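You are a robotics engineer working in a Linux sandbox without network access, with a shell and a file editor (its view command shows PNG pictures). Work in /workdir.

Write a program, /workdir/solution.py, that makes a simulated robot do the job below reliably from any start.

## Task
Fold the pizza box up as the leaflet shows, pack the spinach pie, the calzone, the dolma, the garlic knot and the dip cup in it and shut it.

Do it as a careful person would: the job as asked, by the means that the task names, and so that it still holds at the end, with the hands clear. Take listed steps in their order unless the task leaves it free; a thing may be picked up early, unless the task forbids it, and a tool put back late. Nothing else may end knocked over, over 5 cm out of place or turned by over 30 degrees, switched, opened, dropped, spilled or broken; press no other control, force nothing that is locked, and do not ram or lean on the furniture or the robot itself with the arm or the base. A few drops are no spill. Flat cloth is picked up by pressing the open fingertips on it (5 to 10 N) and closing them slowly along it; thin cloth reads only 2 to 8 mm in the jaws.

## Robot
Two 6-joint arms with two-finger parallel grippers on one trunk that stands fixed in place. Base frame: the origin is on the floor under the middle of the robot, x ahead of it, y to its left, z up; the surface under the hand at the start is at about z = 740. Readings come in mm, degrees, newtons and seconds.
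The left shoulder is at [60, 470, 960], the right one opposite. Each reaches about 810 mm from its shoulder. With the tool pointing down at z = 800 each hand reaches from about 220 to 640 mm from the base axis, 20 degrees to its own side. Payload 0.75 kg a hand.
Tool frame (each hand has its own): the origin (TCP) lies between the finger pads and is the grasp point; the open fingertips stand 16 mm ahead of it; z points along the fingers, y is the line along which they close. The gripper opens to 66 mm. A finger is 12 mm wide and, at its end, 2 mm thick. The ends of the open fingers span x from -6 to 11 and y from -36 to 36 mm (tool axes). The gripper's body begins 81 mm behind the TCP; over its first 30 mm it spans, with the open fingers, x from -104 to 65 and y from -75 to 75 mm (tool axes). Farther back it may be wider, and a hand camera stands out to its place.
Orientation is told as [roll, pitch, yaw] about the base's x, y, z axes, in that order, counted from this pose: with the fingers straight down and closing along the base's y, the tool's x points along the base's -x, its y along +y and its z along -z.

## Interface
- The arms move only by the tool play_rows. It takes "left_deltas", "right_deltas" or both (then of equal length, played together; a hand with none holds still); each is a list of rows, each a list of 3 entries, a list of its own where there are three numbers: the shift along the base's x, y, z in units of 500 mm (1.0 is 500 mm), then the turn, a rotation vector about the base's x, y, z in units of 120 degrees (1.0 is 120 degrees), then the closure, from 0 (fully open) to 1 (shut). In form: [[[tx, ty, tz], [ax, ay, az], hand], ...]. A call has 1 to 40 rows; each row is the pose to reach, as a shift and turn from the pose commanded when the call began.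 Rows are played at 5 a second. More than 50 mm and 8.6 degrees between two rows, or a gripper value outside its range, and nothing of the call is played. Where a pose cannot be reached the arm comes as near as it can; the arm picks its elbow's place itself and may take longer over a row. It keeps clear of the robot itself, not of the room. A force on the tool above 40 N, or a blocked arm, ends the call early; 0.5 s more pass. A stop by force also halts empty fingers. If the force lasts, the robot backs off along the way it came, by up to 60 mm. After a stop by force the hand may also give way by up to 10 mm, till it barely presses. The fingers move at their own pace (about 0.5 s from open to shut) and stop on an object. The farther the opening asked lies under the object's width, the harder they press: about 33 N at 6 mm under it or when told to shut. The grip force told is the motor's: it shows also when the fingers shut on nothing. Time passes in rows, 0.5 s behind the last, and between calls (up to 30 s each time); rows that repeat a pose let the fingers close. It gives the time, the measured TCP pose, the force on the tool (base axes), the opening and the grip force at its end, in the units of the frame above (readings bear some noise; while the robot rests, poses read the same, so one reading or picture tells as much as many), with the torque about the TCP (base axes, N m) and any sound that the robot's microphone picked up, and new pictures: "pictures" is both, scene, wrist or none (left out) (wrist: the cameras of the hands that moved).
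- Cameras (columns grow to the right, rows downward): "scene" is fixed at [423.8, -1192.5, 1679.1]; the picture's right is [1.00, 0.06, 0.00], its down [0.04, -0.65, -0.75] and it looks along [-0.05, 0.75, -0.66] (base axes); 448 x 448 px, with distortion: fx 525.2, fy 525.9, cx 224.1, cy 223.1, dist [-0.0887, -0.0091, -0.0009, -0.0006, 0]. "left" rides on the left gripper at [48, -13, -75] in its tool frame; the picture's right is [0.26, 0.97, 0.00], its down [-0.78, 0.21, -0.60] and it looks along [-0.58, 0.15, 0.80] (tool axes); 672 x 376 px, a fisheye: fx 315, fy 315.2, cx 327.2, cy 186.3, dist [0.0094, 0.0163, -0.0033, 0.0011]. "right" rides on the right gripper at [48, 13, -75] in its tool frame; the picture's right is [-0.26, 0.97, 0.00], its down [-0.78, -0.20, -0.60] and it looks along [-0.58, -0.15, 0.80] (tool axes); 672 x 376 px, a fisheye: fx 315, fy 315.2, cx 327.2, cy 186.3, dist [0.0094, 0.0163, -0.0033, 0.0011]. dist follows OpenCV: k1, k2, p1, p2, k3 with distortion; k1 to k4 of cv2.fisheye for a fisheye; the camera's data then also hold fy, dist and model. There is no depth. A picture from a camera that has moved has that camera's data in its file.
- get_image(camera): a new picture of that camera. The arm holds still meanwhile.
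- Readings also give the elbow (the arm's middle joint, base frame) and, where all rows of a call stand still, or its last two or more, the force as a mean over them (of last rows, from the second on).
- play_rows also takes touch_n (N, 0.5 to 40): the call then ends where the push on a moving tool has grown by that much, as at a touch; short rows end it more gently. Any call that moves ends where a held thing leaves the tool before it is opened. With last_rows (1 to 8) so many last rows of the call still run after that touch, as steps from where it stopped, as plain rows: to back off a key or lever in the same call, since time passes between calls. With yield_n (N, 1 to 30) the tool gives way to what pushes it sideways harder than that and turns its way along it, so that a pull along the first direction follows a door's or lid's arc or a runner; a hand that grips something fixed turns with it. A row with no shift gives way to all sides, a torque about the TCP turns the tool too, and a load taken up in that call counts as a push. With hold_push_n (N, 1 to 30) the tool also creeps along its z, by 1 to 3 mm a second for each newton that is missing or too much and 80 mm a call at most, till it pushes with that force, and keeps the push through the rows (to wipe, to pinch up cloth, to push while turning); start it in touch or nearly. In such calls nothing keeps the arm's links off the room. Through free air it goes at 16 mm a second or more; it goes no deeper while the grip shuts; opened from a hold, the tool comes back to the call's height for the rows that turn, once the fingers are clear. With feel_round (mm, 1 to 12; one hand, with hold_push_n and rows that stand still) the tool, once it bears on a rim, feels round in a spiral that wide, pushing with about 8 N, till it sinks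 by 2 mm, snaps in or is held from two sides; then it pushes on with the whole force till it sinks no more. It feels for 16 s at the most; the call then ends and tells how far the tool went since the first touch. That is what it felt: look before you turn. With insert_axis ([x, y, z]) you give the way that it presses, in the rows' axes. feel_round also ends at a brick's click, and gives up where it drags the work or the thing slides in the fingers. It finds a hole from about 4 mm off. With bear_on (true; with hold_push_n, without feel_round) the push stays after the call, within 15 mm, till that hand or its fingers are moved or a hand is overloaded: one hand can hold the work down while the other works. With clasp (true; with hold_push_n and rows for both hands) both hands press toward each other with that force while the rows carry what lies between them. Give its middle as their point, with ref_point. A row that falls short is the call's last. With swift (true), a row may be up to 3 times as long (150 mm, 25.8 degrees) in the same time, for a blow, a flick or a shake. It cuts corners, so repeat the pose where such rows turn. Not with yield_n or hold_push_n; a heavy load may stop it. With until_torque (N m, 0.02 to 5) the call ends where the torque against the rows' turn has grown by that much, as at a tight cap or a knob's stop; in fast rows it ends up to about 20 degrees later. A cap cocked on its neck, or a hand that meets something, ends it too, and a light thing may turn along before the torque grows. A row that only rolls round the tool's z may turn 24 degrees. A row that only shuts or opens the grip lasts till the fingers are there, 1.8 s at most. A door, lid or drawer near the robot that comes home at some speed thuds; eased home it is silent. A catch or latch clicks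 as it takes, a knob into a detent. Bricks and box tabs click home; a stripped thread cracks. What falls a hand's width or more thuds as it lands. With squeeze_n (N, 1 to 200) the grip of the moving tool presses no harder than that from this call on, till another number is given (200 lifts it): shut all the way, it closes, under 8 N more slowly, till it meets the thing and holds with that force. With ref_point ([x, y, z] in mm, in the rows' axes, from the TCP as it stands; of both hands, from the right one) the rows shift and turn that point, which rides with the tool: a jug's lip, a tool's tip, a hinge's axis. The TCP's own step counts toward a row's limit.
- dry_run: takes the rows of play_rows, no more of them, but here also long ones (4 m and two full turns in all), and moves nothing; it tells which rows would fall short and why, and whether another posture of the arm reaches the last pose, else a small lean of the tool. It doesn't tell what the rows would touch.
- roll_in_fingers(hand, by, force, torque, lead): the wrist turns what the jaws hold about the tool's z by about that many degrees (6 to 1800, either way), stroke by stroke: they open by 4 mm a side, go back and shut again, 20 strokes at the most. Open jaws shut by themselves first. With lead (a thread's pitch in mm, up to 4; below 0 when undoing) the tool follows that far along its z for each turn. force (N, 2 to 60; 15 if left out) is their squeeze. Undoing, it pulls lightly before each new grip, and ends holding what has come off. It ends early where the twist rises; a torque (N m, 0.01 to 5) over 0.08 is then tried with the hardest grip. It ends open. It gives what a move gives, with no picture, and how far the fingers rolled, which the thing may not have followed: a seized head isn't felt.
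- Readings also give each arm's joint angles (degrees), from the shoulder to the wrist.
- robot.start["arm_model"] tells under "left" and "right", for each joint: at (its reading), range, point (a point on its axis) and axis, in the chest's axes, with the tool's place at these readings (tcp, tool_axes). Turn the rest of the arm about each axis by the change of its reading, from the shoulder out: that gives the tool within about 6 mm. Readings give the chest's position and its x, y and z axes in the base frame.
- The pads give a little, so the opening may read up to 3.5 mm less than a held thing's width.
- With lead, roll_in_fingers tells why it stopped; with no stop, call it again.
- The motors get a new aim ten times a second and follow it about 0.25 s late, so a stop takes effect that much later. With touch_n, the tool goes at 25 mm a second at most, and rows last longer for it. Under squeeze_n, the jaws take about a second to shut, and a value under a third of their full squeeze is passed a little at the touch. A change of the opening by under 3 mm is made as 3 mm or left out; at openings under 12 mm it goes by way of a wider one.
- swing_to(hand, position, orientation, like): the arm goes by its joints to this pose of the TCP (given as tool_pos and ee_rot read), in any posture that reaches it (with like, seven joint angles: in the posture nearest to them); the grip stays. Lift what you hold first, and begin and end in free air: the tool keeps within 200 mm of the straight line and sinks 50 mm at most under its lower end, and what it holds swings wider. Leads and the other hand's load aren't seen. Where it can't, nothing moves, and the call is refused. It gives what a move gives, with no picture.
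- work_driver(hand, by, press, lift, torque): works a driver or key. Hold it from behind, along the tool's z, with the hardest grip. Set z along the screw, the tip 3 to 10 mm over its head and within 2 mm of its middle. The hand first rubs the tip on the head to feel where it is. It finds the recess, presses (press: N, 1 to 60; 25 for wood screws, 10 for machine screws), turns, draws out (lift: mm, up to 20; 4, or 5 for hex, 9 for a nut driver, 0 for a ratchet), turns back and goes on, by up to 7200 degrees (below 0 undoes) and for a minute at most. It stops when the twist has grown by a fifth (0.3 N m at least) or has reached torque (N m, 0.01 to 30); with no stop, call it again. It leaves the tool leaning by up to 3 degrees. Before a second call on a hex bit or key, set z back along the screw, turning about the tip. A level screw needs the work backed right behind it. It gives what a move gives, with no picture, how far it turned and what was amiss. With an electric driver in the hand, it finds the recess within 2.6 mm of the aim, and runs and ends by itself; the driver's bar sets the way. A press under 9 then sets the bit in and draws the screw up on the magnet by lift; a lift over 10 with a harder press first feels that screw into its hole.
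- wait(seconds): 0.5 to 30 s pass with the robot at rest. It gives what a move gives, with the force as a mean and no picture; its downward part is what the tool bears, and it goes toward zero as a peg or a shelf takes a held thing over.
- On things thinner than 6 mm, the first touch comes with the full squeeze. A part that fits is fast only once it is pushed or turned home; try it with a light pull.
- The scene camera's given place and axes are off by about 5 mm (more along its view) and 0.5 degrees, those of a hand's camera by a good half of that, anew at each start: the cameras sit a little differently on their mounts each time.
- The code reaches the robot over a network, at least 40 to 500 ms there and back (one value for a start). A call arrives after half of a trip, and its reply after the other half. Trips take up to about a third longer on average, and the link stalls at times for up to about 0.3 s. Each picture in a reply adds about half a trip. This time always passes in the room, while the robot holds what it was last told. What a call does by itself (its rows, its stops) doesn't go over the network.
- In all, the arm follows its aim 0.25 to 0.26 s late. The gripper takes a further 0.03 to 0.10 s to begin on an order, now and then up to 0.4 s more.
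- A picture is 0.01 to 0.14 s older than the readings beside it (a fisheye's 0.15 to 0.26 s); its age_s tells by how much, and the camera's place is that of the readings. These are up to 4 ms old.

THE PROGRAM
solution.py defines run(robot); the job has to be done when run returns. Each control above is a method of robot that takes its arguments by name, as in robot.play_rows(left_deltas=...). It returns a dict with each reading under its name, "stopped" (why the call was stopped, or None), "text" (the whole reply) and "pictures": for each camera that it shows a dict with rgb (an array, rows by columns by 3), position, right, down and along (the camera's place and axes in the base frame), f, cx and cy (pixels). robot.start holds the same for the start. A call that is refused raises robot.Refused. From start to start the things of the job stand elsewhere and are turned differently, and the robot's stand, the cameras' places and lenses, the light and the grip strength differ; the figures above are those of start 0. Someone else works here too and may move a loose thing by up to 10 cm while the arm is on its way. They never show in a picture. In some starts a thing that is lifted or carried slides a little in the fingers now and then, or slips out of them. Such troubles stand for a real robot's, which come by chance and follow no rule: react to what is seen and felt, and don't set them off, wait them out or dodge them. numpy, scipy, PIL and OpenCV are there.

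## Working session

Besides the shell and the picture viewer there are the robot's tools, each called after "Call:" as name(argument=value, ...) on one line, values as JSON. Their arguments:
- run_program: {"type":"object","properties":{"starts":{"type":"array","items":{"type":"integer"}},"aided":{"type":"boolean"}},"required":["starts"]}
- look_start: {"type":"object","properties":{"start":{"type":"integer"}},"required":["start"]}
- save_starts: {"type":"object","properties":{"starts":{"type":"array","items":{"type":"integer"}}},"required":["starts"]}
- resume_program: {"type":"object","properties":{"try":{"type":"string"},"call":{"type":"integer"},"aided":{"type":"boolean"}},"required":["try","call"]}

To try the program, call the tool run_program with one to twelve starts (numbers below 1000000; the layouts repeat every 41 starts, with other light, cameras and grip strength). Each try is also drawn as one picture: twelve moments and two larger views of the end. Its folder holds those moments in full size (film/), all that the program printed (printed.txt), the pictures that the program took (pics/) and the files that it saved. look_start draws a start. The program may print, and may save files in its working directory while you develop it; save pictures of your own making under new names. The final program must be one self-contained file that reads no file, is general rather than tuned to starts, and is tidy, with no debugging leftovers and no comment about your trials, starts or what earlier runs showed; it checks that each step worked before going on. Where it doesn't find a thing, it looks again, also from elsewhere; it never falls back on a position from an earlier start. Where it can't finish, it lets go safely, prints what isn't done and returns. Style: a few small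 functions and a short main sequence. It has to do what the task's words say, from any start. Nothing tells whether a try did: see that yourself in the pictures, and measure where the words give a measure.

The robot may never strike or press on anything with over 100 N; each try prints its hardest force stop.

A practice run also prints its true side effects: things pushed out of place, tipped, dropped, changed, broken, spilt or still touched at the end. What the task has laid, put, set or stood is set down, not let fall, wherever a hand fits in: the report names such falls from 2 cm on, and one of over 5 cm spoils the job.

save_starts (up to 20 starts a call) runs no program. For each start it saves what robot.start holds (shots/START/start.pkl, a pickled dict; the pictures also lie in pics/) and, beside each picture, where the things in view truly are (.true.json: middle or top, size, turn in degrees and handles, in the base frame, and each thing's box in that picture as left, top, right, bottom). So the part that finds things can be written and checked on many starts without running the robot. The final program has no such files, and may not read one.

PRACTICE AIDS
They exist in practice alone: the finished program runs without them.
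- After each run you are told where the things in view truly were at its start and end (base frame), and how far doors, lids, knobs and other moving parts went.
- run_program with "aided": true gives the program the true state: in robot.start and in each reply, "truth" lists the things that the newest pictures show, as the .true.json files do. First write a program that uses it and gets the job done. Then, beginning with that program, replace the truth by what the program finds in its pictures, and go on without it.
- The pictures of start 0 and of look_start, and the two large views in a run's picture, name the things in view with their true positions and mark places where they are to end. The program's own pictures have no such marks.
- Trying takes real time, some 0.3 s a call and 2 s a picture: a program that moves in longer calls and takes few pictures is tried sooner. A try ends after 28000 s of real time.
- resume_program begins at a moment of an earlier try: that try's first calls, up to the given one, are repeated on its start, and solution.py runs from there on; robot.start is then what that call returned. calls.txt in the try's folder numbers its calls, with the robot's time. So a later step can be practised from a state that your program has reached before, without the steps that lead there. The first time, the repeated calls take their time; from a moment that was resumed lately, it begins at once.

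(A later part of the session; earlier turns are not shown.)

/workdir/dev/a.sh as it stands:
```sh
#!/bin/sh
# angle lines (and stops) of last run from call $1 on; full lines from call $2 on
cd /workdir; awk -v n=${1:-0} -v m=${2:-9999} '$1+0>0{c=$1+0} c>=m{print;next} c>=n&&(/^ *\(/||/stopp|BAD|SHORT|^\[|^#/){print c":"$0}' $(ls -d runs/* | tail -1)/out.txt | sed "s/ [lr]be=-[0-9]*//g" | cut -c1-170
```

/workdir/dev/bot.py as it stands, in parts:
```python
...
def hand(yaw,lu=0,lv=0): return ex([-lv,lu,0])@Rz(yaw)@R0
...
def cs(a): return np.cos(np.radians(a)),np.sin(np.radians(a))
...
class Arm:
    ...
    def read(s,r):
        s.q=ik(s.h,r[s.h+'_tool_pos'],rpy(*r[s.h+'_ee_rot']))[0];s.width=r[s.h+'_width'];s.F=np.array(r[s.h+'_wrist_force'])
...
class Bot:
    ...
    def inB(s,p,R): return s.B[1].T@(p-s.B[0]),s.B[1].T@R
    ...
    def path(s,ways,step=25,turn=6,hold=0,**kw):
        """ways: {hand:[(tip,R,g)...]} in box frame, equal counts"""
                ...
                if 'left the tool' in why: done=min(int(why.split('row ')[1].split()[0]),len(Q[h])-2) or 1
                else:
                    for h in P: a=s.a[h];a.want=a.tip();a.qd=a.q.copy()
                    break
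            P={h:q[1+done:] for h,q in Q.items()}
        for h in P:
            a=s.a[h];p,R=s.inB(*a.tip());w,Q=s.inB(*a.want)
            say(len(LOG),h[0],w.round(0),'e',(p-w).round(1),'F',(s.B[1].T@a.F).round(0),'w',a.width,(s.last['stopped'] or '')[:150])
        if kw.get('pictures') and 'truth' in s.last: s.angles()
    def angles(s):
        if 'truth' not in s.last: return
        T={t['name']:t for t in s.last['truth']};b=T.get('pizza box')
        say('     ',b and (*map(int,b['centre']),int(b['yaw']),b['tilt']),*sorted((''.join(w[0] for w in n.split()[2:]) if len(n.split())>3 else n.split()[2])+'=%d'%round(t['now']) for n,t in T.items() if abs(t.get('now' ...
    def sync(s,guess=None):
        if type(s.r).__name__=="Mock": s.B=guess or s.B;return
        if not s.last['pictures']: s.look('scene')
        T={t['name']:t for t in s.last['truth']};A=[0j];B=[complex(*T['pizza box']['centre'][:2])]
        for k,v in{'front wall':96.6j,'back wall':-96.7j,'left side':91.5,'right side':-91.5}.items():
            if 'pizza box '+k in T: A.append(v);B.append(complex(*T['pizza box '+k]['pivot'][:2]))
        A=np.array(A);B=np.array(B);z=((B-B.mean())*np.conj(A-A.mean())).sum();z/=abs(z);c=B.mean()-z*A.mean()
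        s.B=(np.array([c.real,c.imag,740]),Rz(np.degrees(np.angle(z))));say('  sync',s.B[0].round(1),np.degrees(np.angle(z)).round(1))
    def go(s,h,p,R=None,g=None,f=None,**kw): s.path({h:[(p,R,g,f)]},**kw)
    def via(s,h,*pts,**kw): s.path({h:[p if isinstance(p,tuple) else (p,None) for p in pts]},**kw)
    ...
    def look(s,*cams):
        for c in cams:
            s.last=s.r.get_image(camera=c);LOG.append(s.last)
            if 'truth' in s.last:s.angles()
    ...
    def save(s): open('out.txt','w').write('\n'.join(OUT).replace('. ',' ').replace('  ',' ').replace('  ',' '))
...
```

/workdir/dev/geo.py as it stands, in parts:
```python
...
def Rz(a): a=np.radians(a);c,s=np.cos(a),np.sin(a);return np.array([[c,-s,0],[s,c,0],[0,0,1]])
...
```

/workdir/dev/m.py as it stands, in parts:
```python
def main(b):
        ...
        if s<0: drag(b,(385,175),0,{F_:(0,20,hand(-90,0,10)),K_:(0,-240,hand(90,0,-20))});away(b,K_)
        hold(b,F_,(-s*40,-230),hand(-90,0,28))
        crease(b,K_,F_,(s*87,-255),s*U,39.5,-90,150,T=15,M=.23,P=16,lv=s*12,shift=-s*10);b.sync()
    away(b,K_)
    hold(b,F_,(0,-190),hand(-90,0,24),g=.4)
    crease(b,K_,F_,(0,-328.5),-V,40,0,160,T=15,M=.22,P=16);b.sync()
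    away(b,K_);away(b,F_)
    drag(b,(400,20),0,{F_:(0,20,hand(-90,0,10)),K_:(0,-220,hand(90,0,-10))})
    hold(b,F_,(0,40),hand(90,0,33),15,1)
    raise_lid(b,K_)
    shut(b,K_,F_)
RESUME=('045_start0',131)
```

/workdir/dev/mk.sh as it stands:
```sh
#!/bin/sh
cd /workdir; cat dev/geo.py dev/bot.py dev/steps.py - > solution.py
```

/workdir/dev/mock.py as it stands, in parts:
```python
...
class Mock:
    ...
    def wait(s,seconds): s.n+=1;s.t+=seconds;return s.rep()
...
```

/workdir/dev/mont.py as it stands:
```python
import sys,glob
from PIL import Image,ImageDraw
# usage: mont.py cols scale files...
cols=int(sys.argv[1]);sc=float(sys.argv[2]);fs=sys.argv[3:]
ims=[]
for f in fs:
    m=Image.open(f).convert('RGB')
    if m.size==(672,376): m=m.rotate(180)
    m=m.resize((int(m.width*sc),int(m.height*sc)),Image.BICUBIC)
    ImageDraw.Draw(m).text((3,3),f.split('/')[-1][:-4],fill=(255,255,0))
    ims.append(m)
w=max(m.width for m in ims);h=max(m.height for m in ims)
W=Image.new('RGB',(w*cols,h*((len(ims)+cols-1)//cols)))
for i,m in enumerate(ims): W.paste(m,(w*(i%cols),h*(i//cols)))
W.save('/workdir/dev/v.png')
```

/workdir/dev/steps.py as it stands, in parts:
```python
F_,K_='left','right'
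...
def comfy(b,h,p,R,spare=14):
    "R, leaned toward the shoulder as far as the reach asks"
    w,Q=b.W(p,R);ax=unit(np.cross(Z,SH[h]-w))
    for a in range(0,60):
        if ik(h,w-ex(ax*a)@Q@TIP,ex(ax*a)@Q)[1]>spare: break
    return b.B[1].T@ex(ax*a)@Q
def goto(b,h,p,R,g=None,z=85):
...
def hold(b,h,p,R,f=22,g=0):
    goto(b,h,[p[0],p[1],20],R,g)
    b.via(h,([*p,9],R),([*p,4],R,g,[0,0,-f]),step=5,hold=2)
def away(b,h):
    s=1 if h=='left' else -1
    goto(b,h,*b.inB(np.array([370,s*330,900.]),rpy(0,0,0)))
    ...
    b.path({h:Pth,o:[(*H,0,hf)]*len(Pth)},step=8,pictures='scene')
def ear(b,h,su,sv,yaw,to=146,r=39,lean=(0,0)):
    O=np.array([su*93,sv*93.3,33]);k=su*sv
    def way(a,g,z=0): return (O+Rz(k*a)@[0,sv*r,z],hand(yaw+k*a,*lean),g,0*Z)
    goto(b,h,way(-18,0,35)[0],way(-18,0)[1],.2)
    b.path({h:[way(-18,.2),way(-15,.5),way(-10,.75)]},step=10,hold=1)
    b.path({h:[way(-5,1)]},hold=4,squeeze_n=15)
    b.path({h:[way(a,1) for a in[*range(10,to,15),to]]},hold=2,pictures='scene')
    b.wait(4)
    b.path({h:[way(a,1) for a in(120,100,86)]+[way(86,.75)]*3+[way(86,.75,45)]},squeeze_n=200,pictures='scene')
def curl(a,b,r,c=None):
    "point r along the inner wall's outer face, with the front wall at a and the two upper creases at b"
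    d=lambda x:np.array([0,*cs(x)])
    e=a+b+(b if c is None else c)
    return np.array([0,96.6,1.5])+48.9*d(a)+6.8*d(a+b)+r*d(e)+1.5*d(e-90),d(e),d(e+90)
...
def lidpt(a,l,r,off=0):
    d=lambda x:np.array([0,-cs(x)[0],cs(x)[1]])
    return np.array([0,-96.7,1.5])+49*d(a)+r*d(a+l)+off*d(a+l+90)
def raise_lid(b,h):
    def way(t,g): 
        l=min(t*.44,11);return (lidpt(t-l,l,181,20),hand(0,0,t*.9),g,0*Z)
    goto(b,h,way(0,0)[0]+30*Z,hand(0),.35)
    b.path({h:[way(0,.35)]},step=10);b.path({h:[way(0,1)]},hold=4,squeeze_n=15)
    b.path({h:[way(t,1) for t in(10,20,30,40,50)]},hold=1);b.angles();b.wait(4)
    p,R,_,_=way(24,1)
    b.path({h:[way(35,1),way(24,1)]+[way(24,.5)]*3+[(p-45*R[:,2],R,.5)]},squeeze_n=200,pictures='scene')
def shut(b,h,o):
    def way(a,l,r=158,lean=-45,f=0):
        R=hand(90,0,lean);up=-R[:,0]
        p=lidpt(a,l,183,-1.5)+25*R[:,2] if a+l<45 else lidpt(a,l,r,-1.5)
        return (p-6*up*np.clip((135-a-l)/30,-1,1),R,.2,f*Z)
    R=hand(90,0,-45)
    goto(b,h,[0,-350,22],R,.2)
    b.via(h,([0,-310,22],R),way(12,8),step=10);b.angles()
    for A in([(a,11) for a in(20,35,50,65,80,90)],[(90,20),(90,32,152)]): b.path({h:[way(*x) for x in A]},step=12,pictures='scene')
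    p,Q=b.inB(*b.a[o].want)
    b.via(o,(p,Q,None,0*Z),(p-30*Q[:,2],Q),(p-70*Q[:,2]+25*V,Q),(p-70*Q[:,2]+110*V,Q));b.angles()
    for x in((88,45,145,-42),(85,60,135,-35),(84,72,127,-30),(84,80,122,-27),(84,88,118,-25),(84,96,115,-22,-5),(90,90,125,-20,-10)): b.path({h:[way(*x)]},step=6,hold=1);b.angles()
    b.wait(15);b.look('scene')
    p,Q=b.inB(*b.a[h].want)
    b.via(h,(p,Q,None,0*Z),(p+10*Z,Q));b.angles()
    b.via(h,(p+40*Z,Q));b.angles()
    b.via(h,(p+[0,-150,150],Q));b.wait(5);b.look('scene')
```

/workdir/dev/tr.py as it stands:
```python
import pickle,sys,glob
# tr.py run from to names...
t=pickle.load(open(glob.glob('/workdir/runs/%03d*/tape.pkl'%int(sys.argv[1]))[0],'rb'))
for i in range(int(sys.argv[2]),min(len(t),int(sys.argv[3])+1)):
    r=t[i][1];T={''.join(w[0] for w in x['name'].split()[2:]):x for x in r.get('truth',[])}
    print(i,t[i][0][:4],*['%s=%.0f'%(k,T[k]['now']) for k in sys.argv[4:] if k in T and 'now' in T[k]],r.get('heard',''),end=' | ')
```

```bash
cd /workdir; d=runs/046_start0; ls $d/pics/*.png | tail -8; python dev/tr.py 46 183 191 bw l lf; python dev/mont.py 3 1 $(ls $d/pics/*scene.png | tail -6); python - <<'E'
from PIL import Image
import glob
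fs=sorted(glob.glob('/workdir/runs/046_start0/pics/*scene.png'))[-6:]
W=Image.new('RGB',(1200,800))
for i,f in enumerate(fs): W.paste(Image.open(f).crop((130,70,330,270)).resize((400,400),Image.BICUBIC),(400*(i%3),400*(i//3)))
W.save('/workdir/dev/v.png')
E
```

```text
runs/046_start0/pics/212_scene.png
runs/046_start0/pics/213_scene.png
runs/046_start0/pics/221_scene.png
runs/046_start0/pics/229_scene.png
runs/046_start0/pics/232_scene.png
runs/046_start0/pics/233_scene.png
runs/046_start0/pics/243_scene.png
runs/046_start0/pics/248_scene.png
183 play l=-0 lf=102  | 184 play l=-0 lf=91  | 185 play l=37 lf=86  | 186 wait l=38 lf=84  | 187 play l=13 lf=88  | 188 play l=12 lf=88  | 189 play l=19 lf=88  | 190 play bw=-0  | 191 play bw=0  | 
```

View /workdir/dev/v.png

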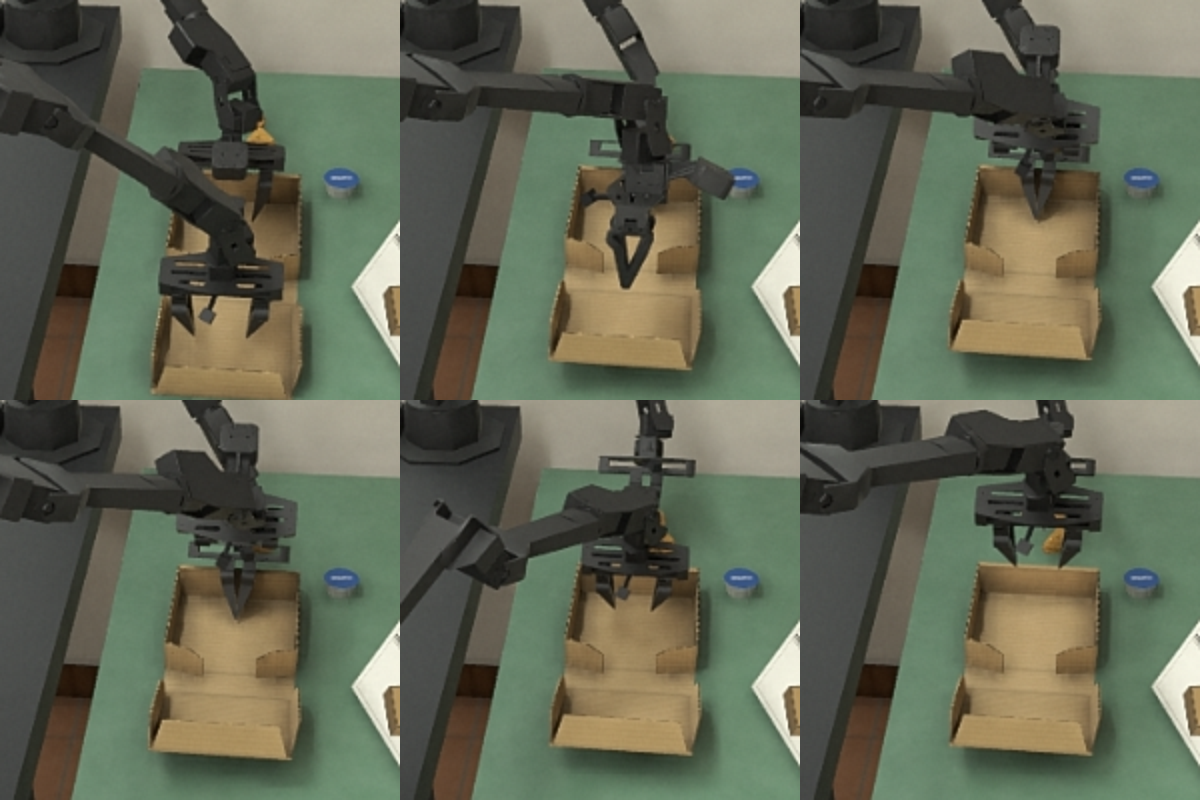

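```bash
cd /workdir; python - <<'E'
s=open('dev/steps.py').read()
i=s.index("def ear(");j=s.index("def curl(")
s=s[:i]+'''def ear(b,h,su,sv,yaw,to=146,r=39,lean=(0,0),a0=0,T=4,z=33):
    O=np.array([su*93,sv*93.3,z]);k=su*sv
    def way(a,g,z=0):
        p=O+Rz(k*a)@[0,sv*r,z];R=hand(yaw+k*a,*lean)
        return (p,comfy(b,h,p,R) if a0 else R,g,0*Z)
    goto(b,h,way(a0-18,0,35)[0],way(a0-18,0)[1],.2)
    b.path({h:[way(a0-18,.2),way(a0-15,.5),way(a0-10,.75)]},step=10,hold=1)
    b.path({h:[way(a0-5,1)]},hold=4,squeeze_n=15)
    b.path({h:[way(a,1) for a in[*range(a0+10,to,15),to]]},hold=2,pictures='scene')
    b.wait(T)
    b.path({h:[way(a,1) for a in(120,100,86 if T<5 else 94)]+[way(86 if T<5 else 94,.75)]*3+[way(86 if T<5 else 94,.75,45)]},squeeze_n=200,pictures='scene')
'''+s[j:]
i=s.index("def raise_lid(");j=s.index("    p,Q=b.inB(*b.a[o].want)")
s=s[:i]+'''def shut(b,h,o):
    def way(a,l,r=150,lean=-45,f=0):
        R=hand(90,0,lean);up=-R[:,0]
        p=lidpt(a,l,183,-1.5)+(183-r)*R[:,2] if a+l<45 else lidpt(a,l,r,-1.5)
        return (p-6*up*np.clip((135-a-l)/30,-1,1),R,.2,f*Z)
    R=hand(90,0,-45);up=-R[:,0];H=b.inB(*b.a[o].want);hf=b.B[1].T@b.a[o].f*Z
    def lift(l):
        c,s=cs(l);return (lidpt(0,l,184,8)-6*up,R,.2,8*np.array([0,c,-s])+min(l/14,1)*1.6*np.array([0,s,c]))
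    goto(b,h,[0,-350,20],R,.2)
    b.via(h,([0,-345,6],R));b.path({h:[lift(0)],o:[(*H,None,hf-4*V)]},step=5,hold=1)
    b.path({h:[lift(l) for l in range(6,46,6)]},hold=1);b.angles();b.wait(2)
    b.path({h:[(*lift(l)[:3],.7*lift(l)[3]) for l in(34,26)]+[(lidpt(0,24,205,8),R,.2,0*Z)],o:[(*H,None,hf)]*3},pictures='scene')
    b.via(h,([0,-350,15],R),([0,-305,12],R),way(3,20),step=12);b.angles()
    for A in([(a,25,140) for a in(10,25,40)],[(a,25,140) for a in(55,70,85)],[(90,32,140)]): b.path({h:[way(*x) for x in A]},step=12,pictures='scene')
'''+s[j:]
s=s.replace("((88,45,145,-42),(85,60,135,-35)","((88,45,135,-42),(85,60,130,-35)")
open('dev/steps.py','w').write(s)
m=open('dev/m.py').read()
m=m.replace("""    hold(b,F_,(0,40),hand(90,0,33),15,1)
    raise_lid(b,K_)
""","""    away(b,K_);hold(b,F_,(0,40),hand(90,0,33),15,1)
    ear(b,K_,-1,-1,-90,156,a0=75,T=12,z=36);ear(b,K_,1,-1,90,156,a0=80,T=12,z=36);b.sync()
""").replace("('045_start0',131)","('046_start0',179)")
open('dev/m.py','w').write(m)
E
dev/mk.sh < dev/m.py; python dev/mock.py | awk '$2>180||!/^call/'
```

```text
call 182 {'low body left': 44}
call 183 {'low body left': 15}
call 196 {'low body right': 37}
call 197 {'low body right': 22}
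call 198 {'low body left': 15, 'low body right': 22}
call 199 {'low body right': 49}
call 201 {'low body left': 15}
call 202 {'low body right': 28}
call 206 {'low body left': 18}
[] 220 calls 586 s
```

Call:
resume_program(try="046_start0", call=179, aided=true)

```text
start 0: the program ran to its end; ended at 779 s after 40 calls; force stops 0; side effects: none; picture: runs/047_start0/film.png
truly, at the start (base frame, mm): pizza box middle [398.0, -18.0, 741.0], turned 173.0 degrees; spinach pie middle [447.0, 289.0, 751.0], turned -113.0 degrees; pizza box inside top [398.0, -20.0, 743.0], turned 173.0 degrees; calzone middle [420.0, 380.0, 751.0], turned -29.0 degrees; dolma middle [316.0, -420.0, 750.0], turned 179.0 degrees; garlic knot middle [314.0, -585.0, 751.0], turned -111.0 degrees; dip cup middle [571.0, 173.0, 752.0], turned -172.0 degrees; pizza box right front ear middle [299.0, 118.0, 741.0], turned to -0.0 degrees (shut 90.0, open 0.0); pizza box front wall middle [414.0, 102.0, 741.0], turned to -0.0 degrees (shut 90.0, open 0.0); pizza box wall top middle [417.0, 130.0, 741.0], turned to -0.0 degrees (shut 90.0, open 0.0); pizza box inner wall middle [421.0, 157.0, 741.0], turned to 0.0 degrees (shut 90.0, open 0.0); pizza box right side middle [283.0, -3.0, 741.0], turned to 0.0 degrees (shut 90.0, open 0.0); pizza box left front ear middle [529.0, 88.0, 741.0], turned to -0.0 degrees (shut 90.0, open 0.0); pizza box left side middle [513.0, -33.0, 741.0], turned to 0.0 degrees (shut 90.0, open 0.0); pizza box right back ear middle [267.0, -123.0, 741.0], turned to 0.0 degrees (shut 90.0, open 0.0); pizza box back wall middle [382.0, -138.0, 741.0], turned to -0.0 degrees (shut 90.0, open 0.0)
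truly, at the end (base frame, mm): pizza box middle [409.0, 57.0, 741.0], turned 179.0 degrees; spinach pie middle [447.0, 289.0, 751.0], turned -113.0 degrees; pizza box inside top [409.0, 56.0, 743.0], turned 179.0 degrees; calzone middle [420.0, 380.0, 751.0], turned -29.0 degrees; dolma middle [316.0, -420.0, 750.0], turned 179.0 degrees; garlic knot middle [314.0, -585.0, 751.0], turned -111.0 degrees; dip cup middle [571.0, 173.0, 752.0], turned -172.0 degrees; pizza box wall top middle [411.0, 151.0, 790.0], turned to 94.8 degrees (shut 90.0, open 0.0); pizza box inner wall middle [411.0, 147.0, 766.0], turned to 84.3 degrees (shut 90.0, open 0.0); pizza box left side middle [500.0, 56.0, 766.0], turned to 91.4 degrees (shut 90.0, open 0.0); pizza box right side middle [318.0, 59.0, 766.0], turned to 90.7 degrees (shut 90.0, open 0.0); pizza box right back ear middle [344.0, -33.0, 766.0], turned to 93.1 degrees (shut 90.0, open 0.0); pizza box left back ear middle [471.0, -36.0, 765.0], turned to 92.2 degrees (shut 90.0, open 0.0); pizza box back wall middle [407.0, -64.0, 741.0], turned to 0.0 degrees (shut 90.0, open 0.0); pizza box lid middle [405.0, -180.0, 741.0], turned to -0.0 degrees (shut 90.0, open 0.0); pizza box right lid wing middle [317.0, -181.0, 761.0], turned to 89.5 degrees (shut 90.0, open 0.0)
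truly, parts that move: pizza box right front ear turns from 90 (shut) to 0 (open) degrees: -0 at the start, -0 to -0 on the way, -0 at the end; pizza box front wall turns from 90 (shut) to 0 (open) degrees: -0 at the start, -0 to -0 on the way, -0 at the end; pizza box wall top turns from 90 (shut) to 0 (open) degrees: -0 at the start, -0 to 95.1 on the way, 94.8 at the end; pizza box inner wall turns from 90 (shut) to 0 (open) degrees: 0 at the start, 0 to 87.7 on the way, 84.3 at the end; pizza box right side turns from 90 (shut) to 0 (open) degrees: 0 at the start, 0 to 90.7 on the way, 90.7 at the end; pizza box left front ear turns from 90 (shut) to 0 (open) degrees: -0 at the start, -0 to -0 on the way, -0 at the end; pizza box left side turns from 90 (shut) to 0 (open) degrees: 0 at the start, 0 to 91.5 on the way, 91.4 at the end; pizza box right back ear turns from 90 (shut) to 0 (open) degrees: 0 at the start, 0 to 155.9 on the way, 93.1 at the end
```

```bash
cd /workdir; dev/a.sh 180 198 | sed -E 's/ (fw|iw|lfe|rfe|wt)=[0-9-]*//g'
```

```text
186:  (412, 40, 742, 179, 1) bw=-1 lbe=77 ls=90 rbe=156 rlw=90 rs=90
188:  (411, 40, 743, 179, 1) bw=-1 lbe=77 llw=79 ls=90 rbe=93 rlw=90 rs=91
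192:  (410, 40, 742, 179, 0) bw=-1 lbe=153 lf=102 llw=79 ls=90 rbe=93 rlw=90 rs=91
194:  (410, 41, 742, 178, 1) bw=-1 lbe=92 llw=79 ls=92 rbe=93 rlw=90 rs=91
198 r [ 0 -281 126.] e [-8.4 12.2 -1.1] F [ 1 0 -3.] w 52.9 
  (409, 47, 741, 179, 0) lbe=92 lf=102 ls=91 rbe=93 rlw=90 rs=91
200 r [ 0 -330 92.] e [ 1.2 -0.7 -0.7] F [ 4 1 -3.] w 52.9 
200 l [ 2 39 4.] e [-3.5 -8.7 1.7] F [ 2 -4 21.] w 0.0 
  (409, 47, 741, 179, 0) lbe=92 lf=102 ls=91 rbe=93 rs=91
201 r [ 0 -296 47.] e [-1.3 -0.8 0.4] F [ 2 0 -4.] w 52.9 
  (409, 47, 741, 179, 0) lf=103 llw=79 ls=91 rbe=93 rlw=90 rs=91
202 r [ 0 -199 155.] e [-0.7 -1.7 0.9] F [ 0 -1 -4.] w 52.9 
  (409, 47, 741, 179, 0) lbe=92 ls=91 rbe=93 rlw=90 rs=91
203 r [ 0 -58 179.] e [-0.1 0 0.3] F [-5 -3 -0.] w 52.9 
  (409, 47, 741, 179, 0) lbe=92 lf=102 llw=79 ls=91 rbe=93 rlw=90 rs=91
204 r [ -0 -26 168.] e [0.2 0.3 0.6] F [-3 -5 0.] w 52.9 
  (409, 47, 741, 179, 0) lbe=92 lf=102 llw=79 ls=91 rbe=93 rlw=90 rs=91
205 l [ 2 187 63.] e [ 0.6 -2 -1.1] F [ 4 -2 -4.] w 0.0 
  (409, 57, 741, 179, 0) lbe=92 lf=102 llw=79 ls=91 rbe=93 rlw=90 rs=91
206 r [ -0 -8 150.] e [ 1.2 -0.4 1.1] F [-5 -5 -1.] w 52.9 
  (409, 57, 741, 179, 0) lbe=92 lf=102 llw=79 ls=91 rbe=93 rlw=90 rs=91
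207 r [ 0 6 127.] e [1 0.1 1.6] F [-5 -7 0.] w 52.9 
  (409, 57, 741, 179, 0) lbe=92 lf=102 llw=79 ls=91 rbe=93 rlw=90 rs=91
208 r [ -0 17 105.] e [0.4 0.1 1.8] F [-6 -6 0.] w 52.9 
  (409, 57, 741, 179, 0) lbe=92 lf=102 llw=79 ls=91 rbe=93 rlw=90 rs=91
209 r [-0 20 88.] e [1.8 0.1 1.2] F [-6 -7 -0.] w 52.9 
  (409, 57, 741, 179, 0) lbe=92 lf=102 llw=79 ls=91 rbe=93 rlw=90 rs=91
210 r [-0 20 71.] e [-1.3 0.1 1.1] F [-6 -8 1.] w 52.9 
  (409, 57, 741, 179, 0) lbe=92 lf=102 llw=79 ls=91 rbe=93 rlw=90 rs=91
211 r [ 0 19 54.] e [-2.2 -5.4 -7.3] F [-3 -3 2.] w 52.9 
  (409, 57, 741, 179, 0) lbe=92 lf=102 llw=79 ls=91 rbe=93 rlw=90 rs=91
212 r [-0 34 54.] e [ -3.6 -10.4 -19.7] F [-6 -8 1.] w 52.9 
  (409, 57, 741, 179, 0) lbe=92 lf=102 llw=79 ls=91 rbe=93 rlw=90 rs=91
  (409, 57, 741, 179, 0) lbe=92 lf=102 llw=79 ls=91 rbe=93 rlw=90 rs=91
215 r [-0 34 64.] e [0 1.4 1.5] F [ 5 6 -3.] w 52.9 
  (409, 57, 741, 179, 0) lbe=92 lf=102 llw=79 ls=91 rbe=93 rlw=90 rs=91
216 r [-0 34 94.] e [-2.4 -0.2 -0.3] F [ 1 1 -4.] w 52.9 
  (409, 57, 741, 179, 0) lbe=92 lf=102 llw=79 ls=91 rbe=93 rlw=90 rs=91
217 r [ -0 -116 204.] e [1 0.1 0.3] F [5 5 0.] w 52.9 
  (409, 57, 741, 179, 0) lbe=92 llw=79 ls=91 rbe=93 rlw=90 rs=91
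```

```bash
cd /workdir; python - <<'E'
s=open('dev/steps.py').read()
i=s.index("    def lift(l):\n        c,s=cs(l)");j=s.index("    b.via(h,([0,-350,15],R)")
s=s[:i]+'''    b.go(o,*H,None,-22*Z)
    def lift(t,g):
        c,s=cs(t);return (lidpt(t*.4,t*.6,181,10),hand(0,0,min(12+t,54)),g,min(t/14,1)*(3*np.array([0,c,-s])+1.6*np.array([0,s,c])))
    p,Q=lift(0,0)[:2]
    goto(b,h,p-45*Q[:,2],Q,.45)
    b.path({h:[lift(0,.45)]},step=10);b.path({h:[lift(0,1)]},hold=4,squeeze_n=15);b.angles()
    b.path({h:[lift(t,1) for t in(10,20,30,40,48)]},hold=1);b.angles();b.wait(4)
    p,Q=lift(20,1)[:2]
    b.path({h:[lift(35,1),(p,Q,1,0*Z)]+[(p,Q,.5)]*3+[(p-50*Q[:,2],Q,.5)]},squeeze_n=200,pictures='scene')
    goto(b,h,[0,-355,60],R,.2,z=150)
'''+s[j:]
open('dev/steps.py','w').write(s)
m=open('dev/m.py').read().replace("('046_start0',179)","('047_start0',194)")
open('dev/m.py','w').write(m)
E
python dev/tr.py 47 192 197 bw l lf;dev/mk.sh < dev/m.py; python dev/mock.py | awk '$2>196||!/^call/'; grep -n "^19[3-6] " runs/047_start0/out.txt runs/047_start0/calls.txt
```

```text
192 play bw=-1 l=-0 lf=102  | 193 wait bw=-0 l=0 lf=102  | 194 play bw=-1 l=-0  | 195 play l=-0 lf=102  | 196 play l=-0 lf=102  | 197 play l=-0 lf=117  | call 204 {'low body right': 28}
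call 208 {'low body left': 11}
[] 222 calls 593 s
runs/047_start0/out.txt:276:194 r [ 54 -91 81.] e [ 1.4 -0.5 -0.1] F [ 2 1 -4.] w 16.8 
runs/047_start0/out.txt:279:195 r [ 0 -350 20.] e [-0.9 0.7 1.2] F [-2 -1 2.] w 52.9 
runs/047_start0/out.txt:280:196 r [ 0 -345 6.] e [-2 1.2 1.8] F [-3 -1 2.] w 52.9 
runs/047_start0/calls.txt:193:193 699.3 s wait
runs/047_start0/calls.txt:194:194 703.7 s play_rows
runs/047_start0/calls.txt:195:195 711.3 s play_rows
runs/047_start0/calls.txt:196:196 712.3 s play_rows
```

Call:
resume_program(try="047_start0", call=194, aided=true)

```text
start 0: the program ran to its end; ended at 793 s after 27 calls; force stops 1, the hardest at 40 N; side effects: none; picture: runs/048_start0/film.png
truly, at the start (base frame, mm): pizza box middle [398.0, -18.0, 741.0], turned 173.0 degrees; spinach pie middle [447.0, 289.0, 751.0], turned -113.0 degrees; pizza box inside top [398.0, -20.0, 743.0], turned 173.0 degrees; calzone middle [420.0, 380.0, 751.0], turned -29.0 degrees; dolma middle [316.0, -420.0, 750.0], turned 179.0 degrees; garlic knot middle [314.0, -585.0, 751.0], turned -111.0 degrees; dip cup middle [571.0, 173.0, 752.0], turned -172.0 degrees; pizza box right front ear middle [299.0, 118.0, 741.0], turned to -0.0 degrees (shut 90.0, open 0.0); pizza box front wall middle [414.0, 102.0, 741.0], turned to -0.0 degrees (shut 90.0, open 0.0); pizza box wall top middle [417.0, 130.0, 741.0], turned to -0.0 degrees (shut 90.0, open 0.0); pizza box inner wall middle [421.0, 157.0, 741.0], turned to 0.0 degrees (shut 90.0, open 0.0); pizza box right side middle [283.0, -3.0, 741.0], turned to 0.0 degrees (shut 90.0, open 0.0); pizza box left front ear middle [529.0, 88.0, 741.0], turned to -0.0 degrees (shut 90.0, open 0.0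); pizza box left side middle [513.0, -33.0, 741.0], turned to 0.0 degrees (shut 90.0, open 0.0); pizza box right back ear middle [267.0, -123.0, 741.0], turned to 0.0 degrees (shut 90.0, open 0.0); pizza box back wall middle [382.0, -138.0, 741.0], turned to -0.0 degrees (shut 90.0, open 0.0)
truly, at the end (base frame, mm): pizza box middle [438.0, 339.0, 741.0], turned 175.0 degrees; dolma middle [316.0, -420.0, 750.0], turned 179.0 degrees; garlic knot middle [314.0, -585.0, 751.0], turned -111.0 degrees; dip cup middle [571.0, 173.0, 752.0], turned -172.0 degrees; pizza box back wall middle [427.0, 220.0, 751.0], turned to 22.7 degrees (shut 90.0, open 0.0); pizza box lid middle [419.0, 127.0, 819.0], turned to 16.6 degrees (shut 90.0, open 0.0); pizza box left back ear middle [493.0, 241.0, 765.0], turned to 91.4 degrees (shut 90.0, open 0.0); pizza box right back ear middle [366.0, 252.0, 766.0], turned to 92.3 degrees (shut 90.0, open 0.0); pizza box left lid wing middle [511.0, 128.0, 835.0], turned to 79.4 degrees (shut 90.0, open 0.0); pizza box right lid wing middle [333.0, 144.0, 836.0], turned to 89.5 degrees (shut 90.0, open 0.0); pizza box lid flap middle [415.0, 72.0, 889.0], turned to 102.5 degrees (shut 90.0, open 0.0); pizza box left side middle [528.0, 331.0, 766.0], turned to 91.4 degrees (shut 90.0, open 0.0); pizza box right side middle [347.0, 346.0, 766.0], turned to 90.7 degrees (shut 90.0, open 0.0); pizza box wall top middle [445.0, 432.0, 790.0], turned to 94.6 degrees (shut 90.0, open 0.0); pizza box inner wall middle [445.0, 428.0, 766.0], turned to 84.6 degrees (shut 90.0, open 0.0); leaflet middle [739.0, -232.0, 873.0], turned -70.0 degrees
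truly, parts that move: pizza box right front ear turns from 90 (shut) to 0 (open) degrees: -0 at the start, -0 to 89.6 on the way, 89.6 at the end; pizza box front wall turns from 90 (shut) to 0 (open) degrees: -0 at the start, -0 to -0 on the way, -0 at the end; pizza box wall top turns from 90 (shut) to 0 (open) degrees: -0 at the start, -0 to 95.2 on the way, 94.6 at the end; pizza box inner wall turns from 90 (shut) to 0 (open) degrees: 0 at the start, 0 to 87.7 on the way, 84.6 at the end; pizza box right side turns from 90 (shut) to 0 (open) degrees: 0 at the start, 0 to 90.7 on the way, 90.7 at the end; pizza box left front ear turns from 90 (shut) to 0 (open) degrees: -0 at the start, -0 to 89.6 on the way, 89.6 at the end; pizza box left side turns from 90 (shut) to 0 (open) degrees: 0 at the start, 0 to 91.5 on the way, 91.4 at the end; pizza box right back ear turns from 90 (shut) to 0 (open) degrees: 0 at the start, 0 to 155.9 on the way, 92.3 at the end
```

```bash
cd /workdir; dev/a.sh 195 204 | sed -E 's/ (fw|iw|lfe|rfe|wt|ls|rs|lbe|rbe)=[0-9-]*//g'
```

```text
198:  (409, 41, 744, 178, 1) lf=102 llw=79 rlw=90
199:  (408, 48, 745, 178, 2) lf=99 lid=27 llw=79 rlw=90
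201:  (407, 50, 741, 178, 0) lf=101 lid=5 llw=79
203:  (408, 51, 741, 178, 0) lf=101 lid=15 llw=79 rlw=90
204 r [ 12 -292 79.] e [0 0 0.] F [ 1 -1 2.] w 52.9 stopped in row 6 (left hand): the force on the tool passed its limit at 40 N (the readings are from after the stop); t
  (409, 57, 742, 179, 0) lf=101 lid=18 llw=79
205 r [ 0 -58 179.] e [ 3.6 -1 2.2] F [-4 -4 1.] w 52.9 
  (413, 96, 742, 178, 0) bw=56 lf=101 lid=40 llw=79 rlw=90
206 r [ -0 -26 168.] e [ 4.3 -1.7 2.7] F [-4 -5 0.] w 52.9 
  (413, 96, 741, 178, 0) bw=66 lf=101 lid=40 llw=79 rlw=90
207 l [ 2 187 63.] e [ 16.3 -16.5 32.3] F [ 5 -2 -4.] w 0.0 
  (420, 198, 742, 178, 0) lf=101 lid=27 llw=79 rlw=90
208 r [ -0 -8 150.] e [ 2.6 -0.1 3.2] F [-5 -6 -0.] w 52.9 
  (424, 211, 742, 178, 0) lf=101 lid=26 llw=79 rlw=90
209 r [ 0 6 127.] e [3.2 0.9 1.8] F [-6 -7 -0.] w 52.9 
  (424, 217, 741, 178, 0) bw=45 lf=101 lid=27 llw=79 rlw=90
210 r [ -0 17 105.] e [ 1.7 -0.5 2.1] F [-5 -8 0.] w 52.9 
  (424, 224, 741, 178, 0) bw=46 lf=101 lid=27 llw=79 rlw=90
211 r [-0 20 88.] e [ 3.3 -1.3 3.4] F [-5 -6 1.] w 52.9 
  (430, 249, 741, 177, 0) bw=40 lf=101 lid=27 llw=79 rlw=90
212 r [-0 20 71.] e [ 2.8 -1.6 3.2] F [-6 -8 1.] w 52.9 
  (434, 279, 741, 176, 0) bw=34 lf=101 lid=22 llw=79 rlw=90
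213 r [ 0 19 54.] e [ 1.4 -4 -7.5] F [-6 -9 1.] w 52.9 
  (437, 313, 741, 176, 0) bw=25 lf=102 lid=20 llw=79 rlw=90
214 r [-0 34 54.] e [ -2.6 -8.7 -17.9] F [ -7 -10 1.] w 52.9 
  (438, 338, 741, 175, 0) bw=22 lf=102 lid=18 llw=79 rlw=90
  (438, 339, 741, 175, 0) bw=22 lf=103 lid=18 llw=79 rlw=90
217 r [-0 34 64.] e [ 0.9 0.4 -0.1] F [ 3 3 -3.] w 52.9 
  (438, 339, 741, 175, 0) bw=27 lf=103 lid=18 llw=79 rlw=90
218 r [-0 34 94.] e [1.5 2 0.1] F [ 2 2 -3.] w 52.9 
  (438, 339, 741, 175, 0) bw=30 lf=102 lid=19 llw=79 rlw=90
219 r [ -0 -116 204.] e [-1.1 -0.3 0.7] F [ 7 6 -1.] w 52.9 
  (438, 339, 741, 175, 0) bw=23 lf=102 lid=17 llw=79 rlw=90
```

```bash
cd /workdir; python - <<'E'
s=open('dev/steps.py').read()
s=s.replace("    b.go(o,*H,None,-22*Z)\n","    hold(b,o,(0,30),hand(90,0,38),16,1);H=b.inB(*b.a[o].want);hf=-16*Z\n")
i=s.index("    for A in([(a,25,140)");j=s.index("    b.wait(15);b.look('scene')\n    p,Q=b.inB(*b.a[h].want)")
s=s[:i]+'''    for A in([(a,20,145) for a in(10,20,30)],[(45,20,130,-55),(60,20,100,-68),(75,20,80,-70),(92,20,75,-70)],[(92,30,85,-60),(92,40,100,-50)]):
        b.path({h:[way(*x) for x in A],o:[(*H,None,hf-3*V)]*len(A)},step=12,pictures='both');b.sync()
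    p,Q=b.inB(*b.a[o].want)
    b.via(o,(p,Q,None,0*Z),(p-30*Q[:,2],Q),(p-70*Q[:,2]+25*V,Q),(p-70*Q[:,2]+130*V,Q),pictures='both');b.sync()
'''+'''    for x in((88,55,105,-42),(85,68,108,-35),(84,78,110,-30),(84,84,110,-27),(84,90,110,-25),(84,96,112,-22,-5),(90,90,125,-20,-10)): b.path({h:[way(*x)]},step=6,hold=1,pictures='scene' if x[1] in(78,96) else 'none');b.angles()
'''+s[j:]
s=s.replace("for t in(10,20,30,40,48)]},hold=1)","for t in(10,20,30,40,50,58)]},hold=1)").replace("b.path({h:[lift(35,1),(p,Q,1,0*Z)]","b.path({h:[lift(45,1),lift(32,1),(p,Q,1,0*Z)]")
open('dev/steps.py','w').write(s)
s=open('dev/bot.py').read()
s=s.replace("if kw.get('pictures') and","if kw.get('pictures','none')!='none' and")
open('dev/bot.py','w').write(s)
E
dev/mk.sh < dev/m.py; python dev/mock.py | awk '$2>196||!/^call/'
```

```text
call 197 {'low body left': 0}
call 205 {'low body right': 28}
call 206 {'low body left': 1}
call 207 {'low body left': 2}
call 208 {'low body left': 2}
call 209 {'low body left': 4}
[] 223 calls 597 s
```

Call:
resume_program(try="047_start0", call=194, aided=true)

```text
start 0: the program ran to its end; ended at 721 s after 5 calls; force stops 0; side effects: side box is still touched; side box flap is still touched; side box inner is still touched; picture: runs/049_start0/film.png
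truly, at the start (base frame, mm): pizza box middle [398.0, -18.0, 741.0], turned 173.0 degrees; spinach pie middle [447.0, 289.0, 751.0], turned -113.0 degrees; pizza box inside top [398.0, -20.0, 743.0], turned 173.0 degrees; calzone middle [420.0, 380.0, 751.0], turned -29.0 degrees; dolma middle [316.0, -420.0, 750.0], turned 179.0 degrees; garlic knot middle [314.0, -585.0, 751.0], turned -111.0 degrees; dip cup middle [571.0, 173.0, 752.0], turned -172.0 degrees; pizza box right front ear middle [299.0, 118.0, 741.0], turned to -0.0 degrees (shut 90.0, open 0.0); pizza box front wall middle [414.0, 102.0, 741.0], turned to -0.0 degrees (shut 90.0, open 0.0); pizza box wall top middle [417.0, 130.0, 741.0], turned to -0.0 degrees (shut 90.0, open 0.0); pizza box inner wall middle [421.0, 157.0, 741.0], turned to 0.0 degrees (shut 90.0, open 0.0); pizza box right side middle [283.0, -3.0, 741.0], turned to 0.0 degrees (shut 90.0, open 0.0); pizza box left front ear middle [529.0, 88.0, 741.0], turned to -0.0 degrees (shut 90.0, open 0.0); pizza box left side middle [513.0, -33.0, 741.0], turned to 0.0 degrees (shut 90.0, open 0.0); pizza box right back ear middle [267.0, -123.0, 741.0], turned to 0.0 degrees (shut 90.0, open 0.0); pizza box back wall middle [382.0, -138.0, 741.0], turned to -0.0 degrees (shut 90.0, open 0.0)
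truly, at the end (base frame, mm): pizza box middle [408.0, 49.0, 741.0], turned 178.0 degrees; spinach pie middle [447.0, 289.0, 751.0], turned -113.0 degrees; pizza box inside top [408.0, 47.0, 743.0], turned 178.0 degrees; calzone middle [420.0, 380.0, 751.0], turned -29.0 degrees; dolma middle [316.0, -420.0, 750.0], turned 179.0 degrees; garlic knot middle [314.0, -585.0, 751.0], turned -111.0 degrees; dip cup middle [571.0, 173.0, 752.0], turned -172.0 degrees; pizza box lid flap middle [395.0, -276.0, 763.0], turned to 99.1 degrees (shut 90.0, open 0.0); pizza box inner wall middle [411.0, 139.0, 766.0], turned to 84.4 degrees (shut 90.0, open 0.0); pizza box front wall middle [412.0, 146.0, 766.0], turned to 89.5 degrees (shut 90.0, open 0.0); pizza box wall top middle [412.0, 142.0, 790.0], turned to 94.8 degrees (shut 90.0, open 0.0); pizza box lid middle [398.0, -188.0, 742.0], turned to 0.3 degrees (shut 90.0, open 0.0); pizza box left side middle [499.0, 45.0, 766.0], turned to 91.4 degrees (shut 90.0, open 0.0); pizza box right side middle [317.0, 53.0, 766.0], turned to 90.7 degrees (shut 90.0, open 0.0); pizza box left lid wing middle [489.0, -195.0, 761.0], turned to 79.4 degrees (shut 90.0, open 0.0); pizza box right lid wing middle [311.0, -188.0, 762.0], turned to 89.5 degrees (shut 90.0, open 0.0)
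truly, parts that move: pizza box right front ear turns from 90 (shut) to 0 (open) degrees: -0 at the start, -0 to -0 on the way, -0 at the end; pizza box front wall turns from 90 (shut) to 0 (open) degrees: -0 at the start, -0 to 89.5 on the way, 89.5 at the end; pizza box wall top turns from 90 (shut) to 0 (open) degrees: -0 at the start, -0 to 95.1 on the way, 94.8 at the end; pizza box inner wall turns from 90 (shut) to 0 (open) degrees: 0 at the start, 0 to 84.4 on the way, 84.4 at the end; pizza box right side turns from 90 (shut) to 0 (open) degrees: 0 at the start, 0 to 90.7 on the way, 90.7 at the end; pizza box left front ear turns from 90 (shut) to 0 (open) degrees: -0 at the start, -0 to -0 on the way, -0 at the end; pizza box left side turns from 90 (shut) to 0 (open) degrees: 0 at the start, 0 to 91.5 on the way, 91.4 at the end; pizza box right back ear turns from 90 (shut) to 0 (open) degrees: 0 at the start, 0 to 93.4 on the way, 93.2 at the end
```

```bash
cd /workdir; dev/a.sh 195 206 | sed -E 's/ (fw|iw|lfe|rfe|wt|ls|rs)=[0-9-]*//g' | uniq | grep -v sync
```

```text
199:  (408, 49, 741, 178, 0) lbe=92 lf=99 llw=79 rlw=90
199:BAD POSE right [ 403.09 -199.54 911.47] [ 49.08 52.75 47.47 -31.8 125.29 45.39] 31.212564830527185
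```

```bash
cd /workdir; ls; ls dev; wc -l dev/*.py; cat dev/mk.sh
```

```text
dev
pics
runs
shots
solution.py
start0
a.sh
blank.pkl
bot.py
cal.pkl
fit0.py
fit1.py
geo.py
kin.py
lib0.py
m.py
m41.py
maps.py
maps0.png
maps1.png
mk.sh
mock.py
mont.py
o.sh
scenes0.png
scenes1.png
scenes2.png
scenes3.png
st.py
st2.py
steps.py
t1.py
t10.py
t11.py
t12.py
t13.py
t14.py
t15.py
t16.py
t2.py
t3.py
t4.py
t5.py
t6.py
t7.py
t8.py
t9.py
tr.py
v.png
v2.png
  144 dev/bot.py
   60 dev/fit0.py
   46 dev/fit1.py
   85 dev/geo.py
   24 dev/kin.py
   22 dev/lib0.py
   35 dev/m.py
   20 dev/m41.py
   23 dev/maps.py
   45 dev/mock.py
   15 dev/mont.py
   18 dev/st.py
   22 dev/st2.py
  148 dev/steps.py
   24 dev/t1.py
   26 dev/t10.py
   39 dev/t11.py
   31 dev/t12.py
   14 dev/t13.py
   30 dev/t14.py
   21 dev/t15.py
   14 dev/t16.py
   24 dev/t2.py
    9 dev/t3.py
   20 dev/t4.py
   30 dev/t5.py
   10 dev/t6.py
   20 dev/t7.py
   18 dev/t8.py
   11 dev/t9.py
    6 dev/tr.py
 1054 total
#!/bin/sh
cd /workdir; cat dev/geo.py dev/bot.py dev/steps.py - > solution.py
```

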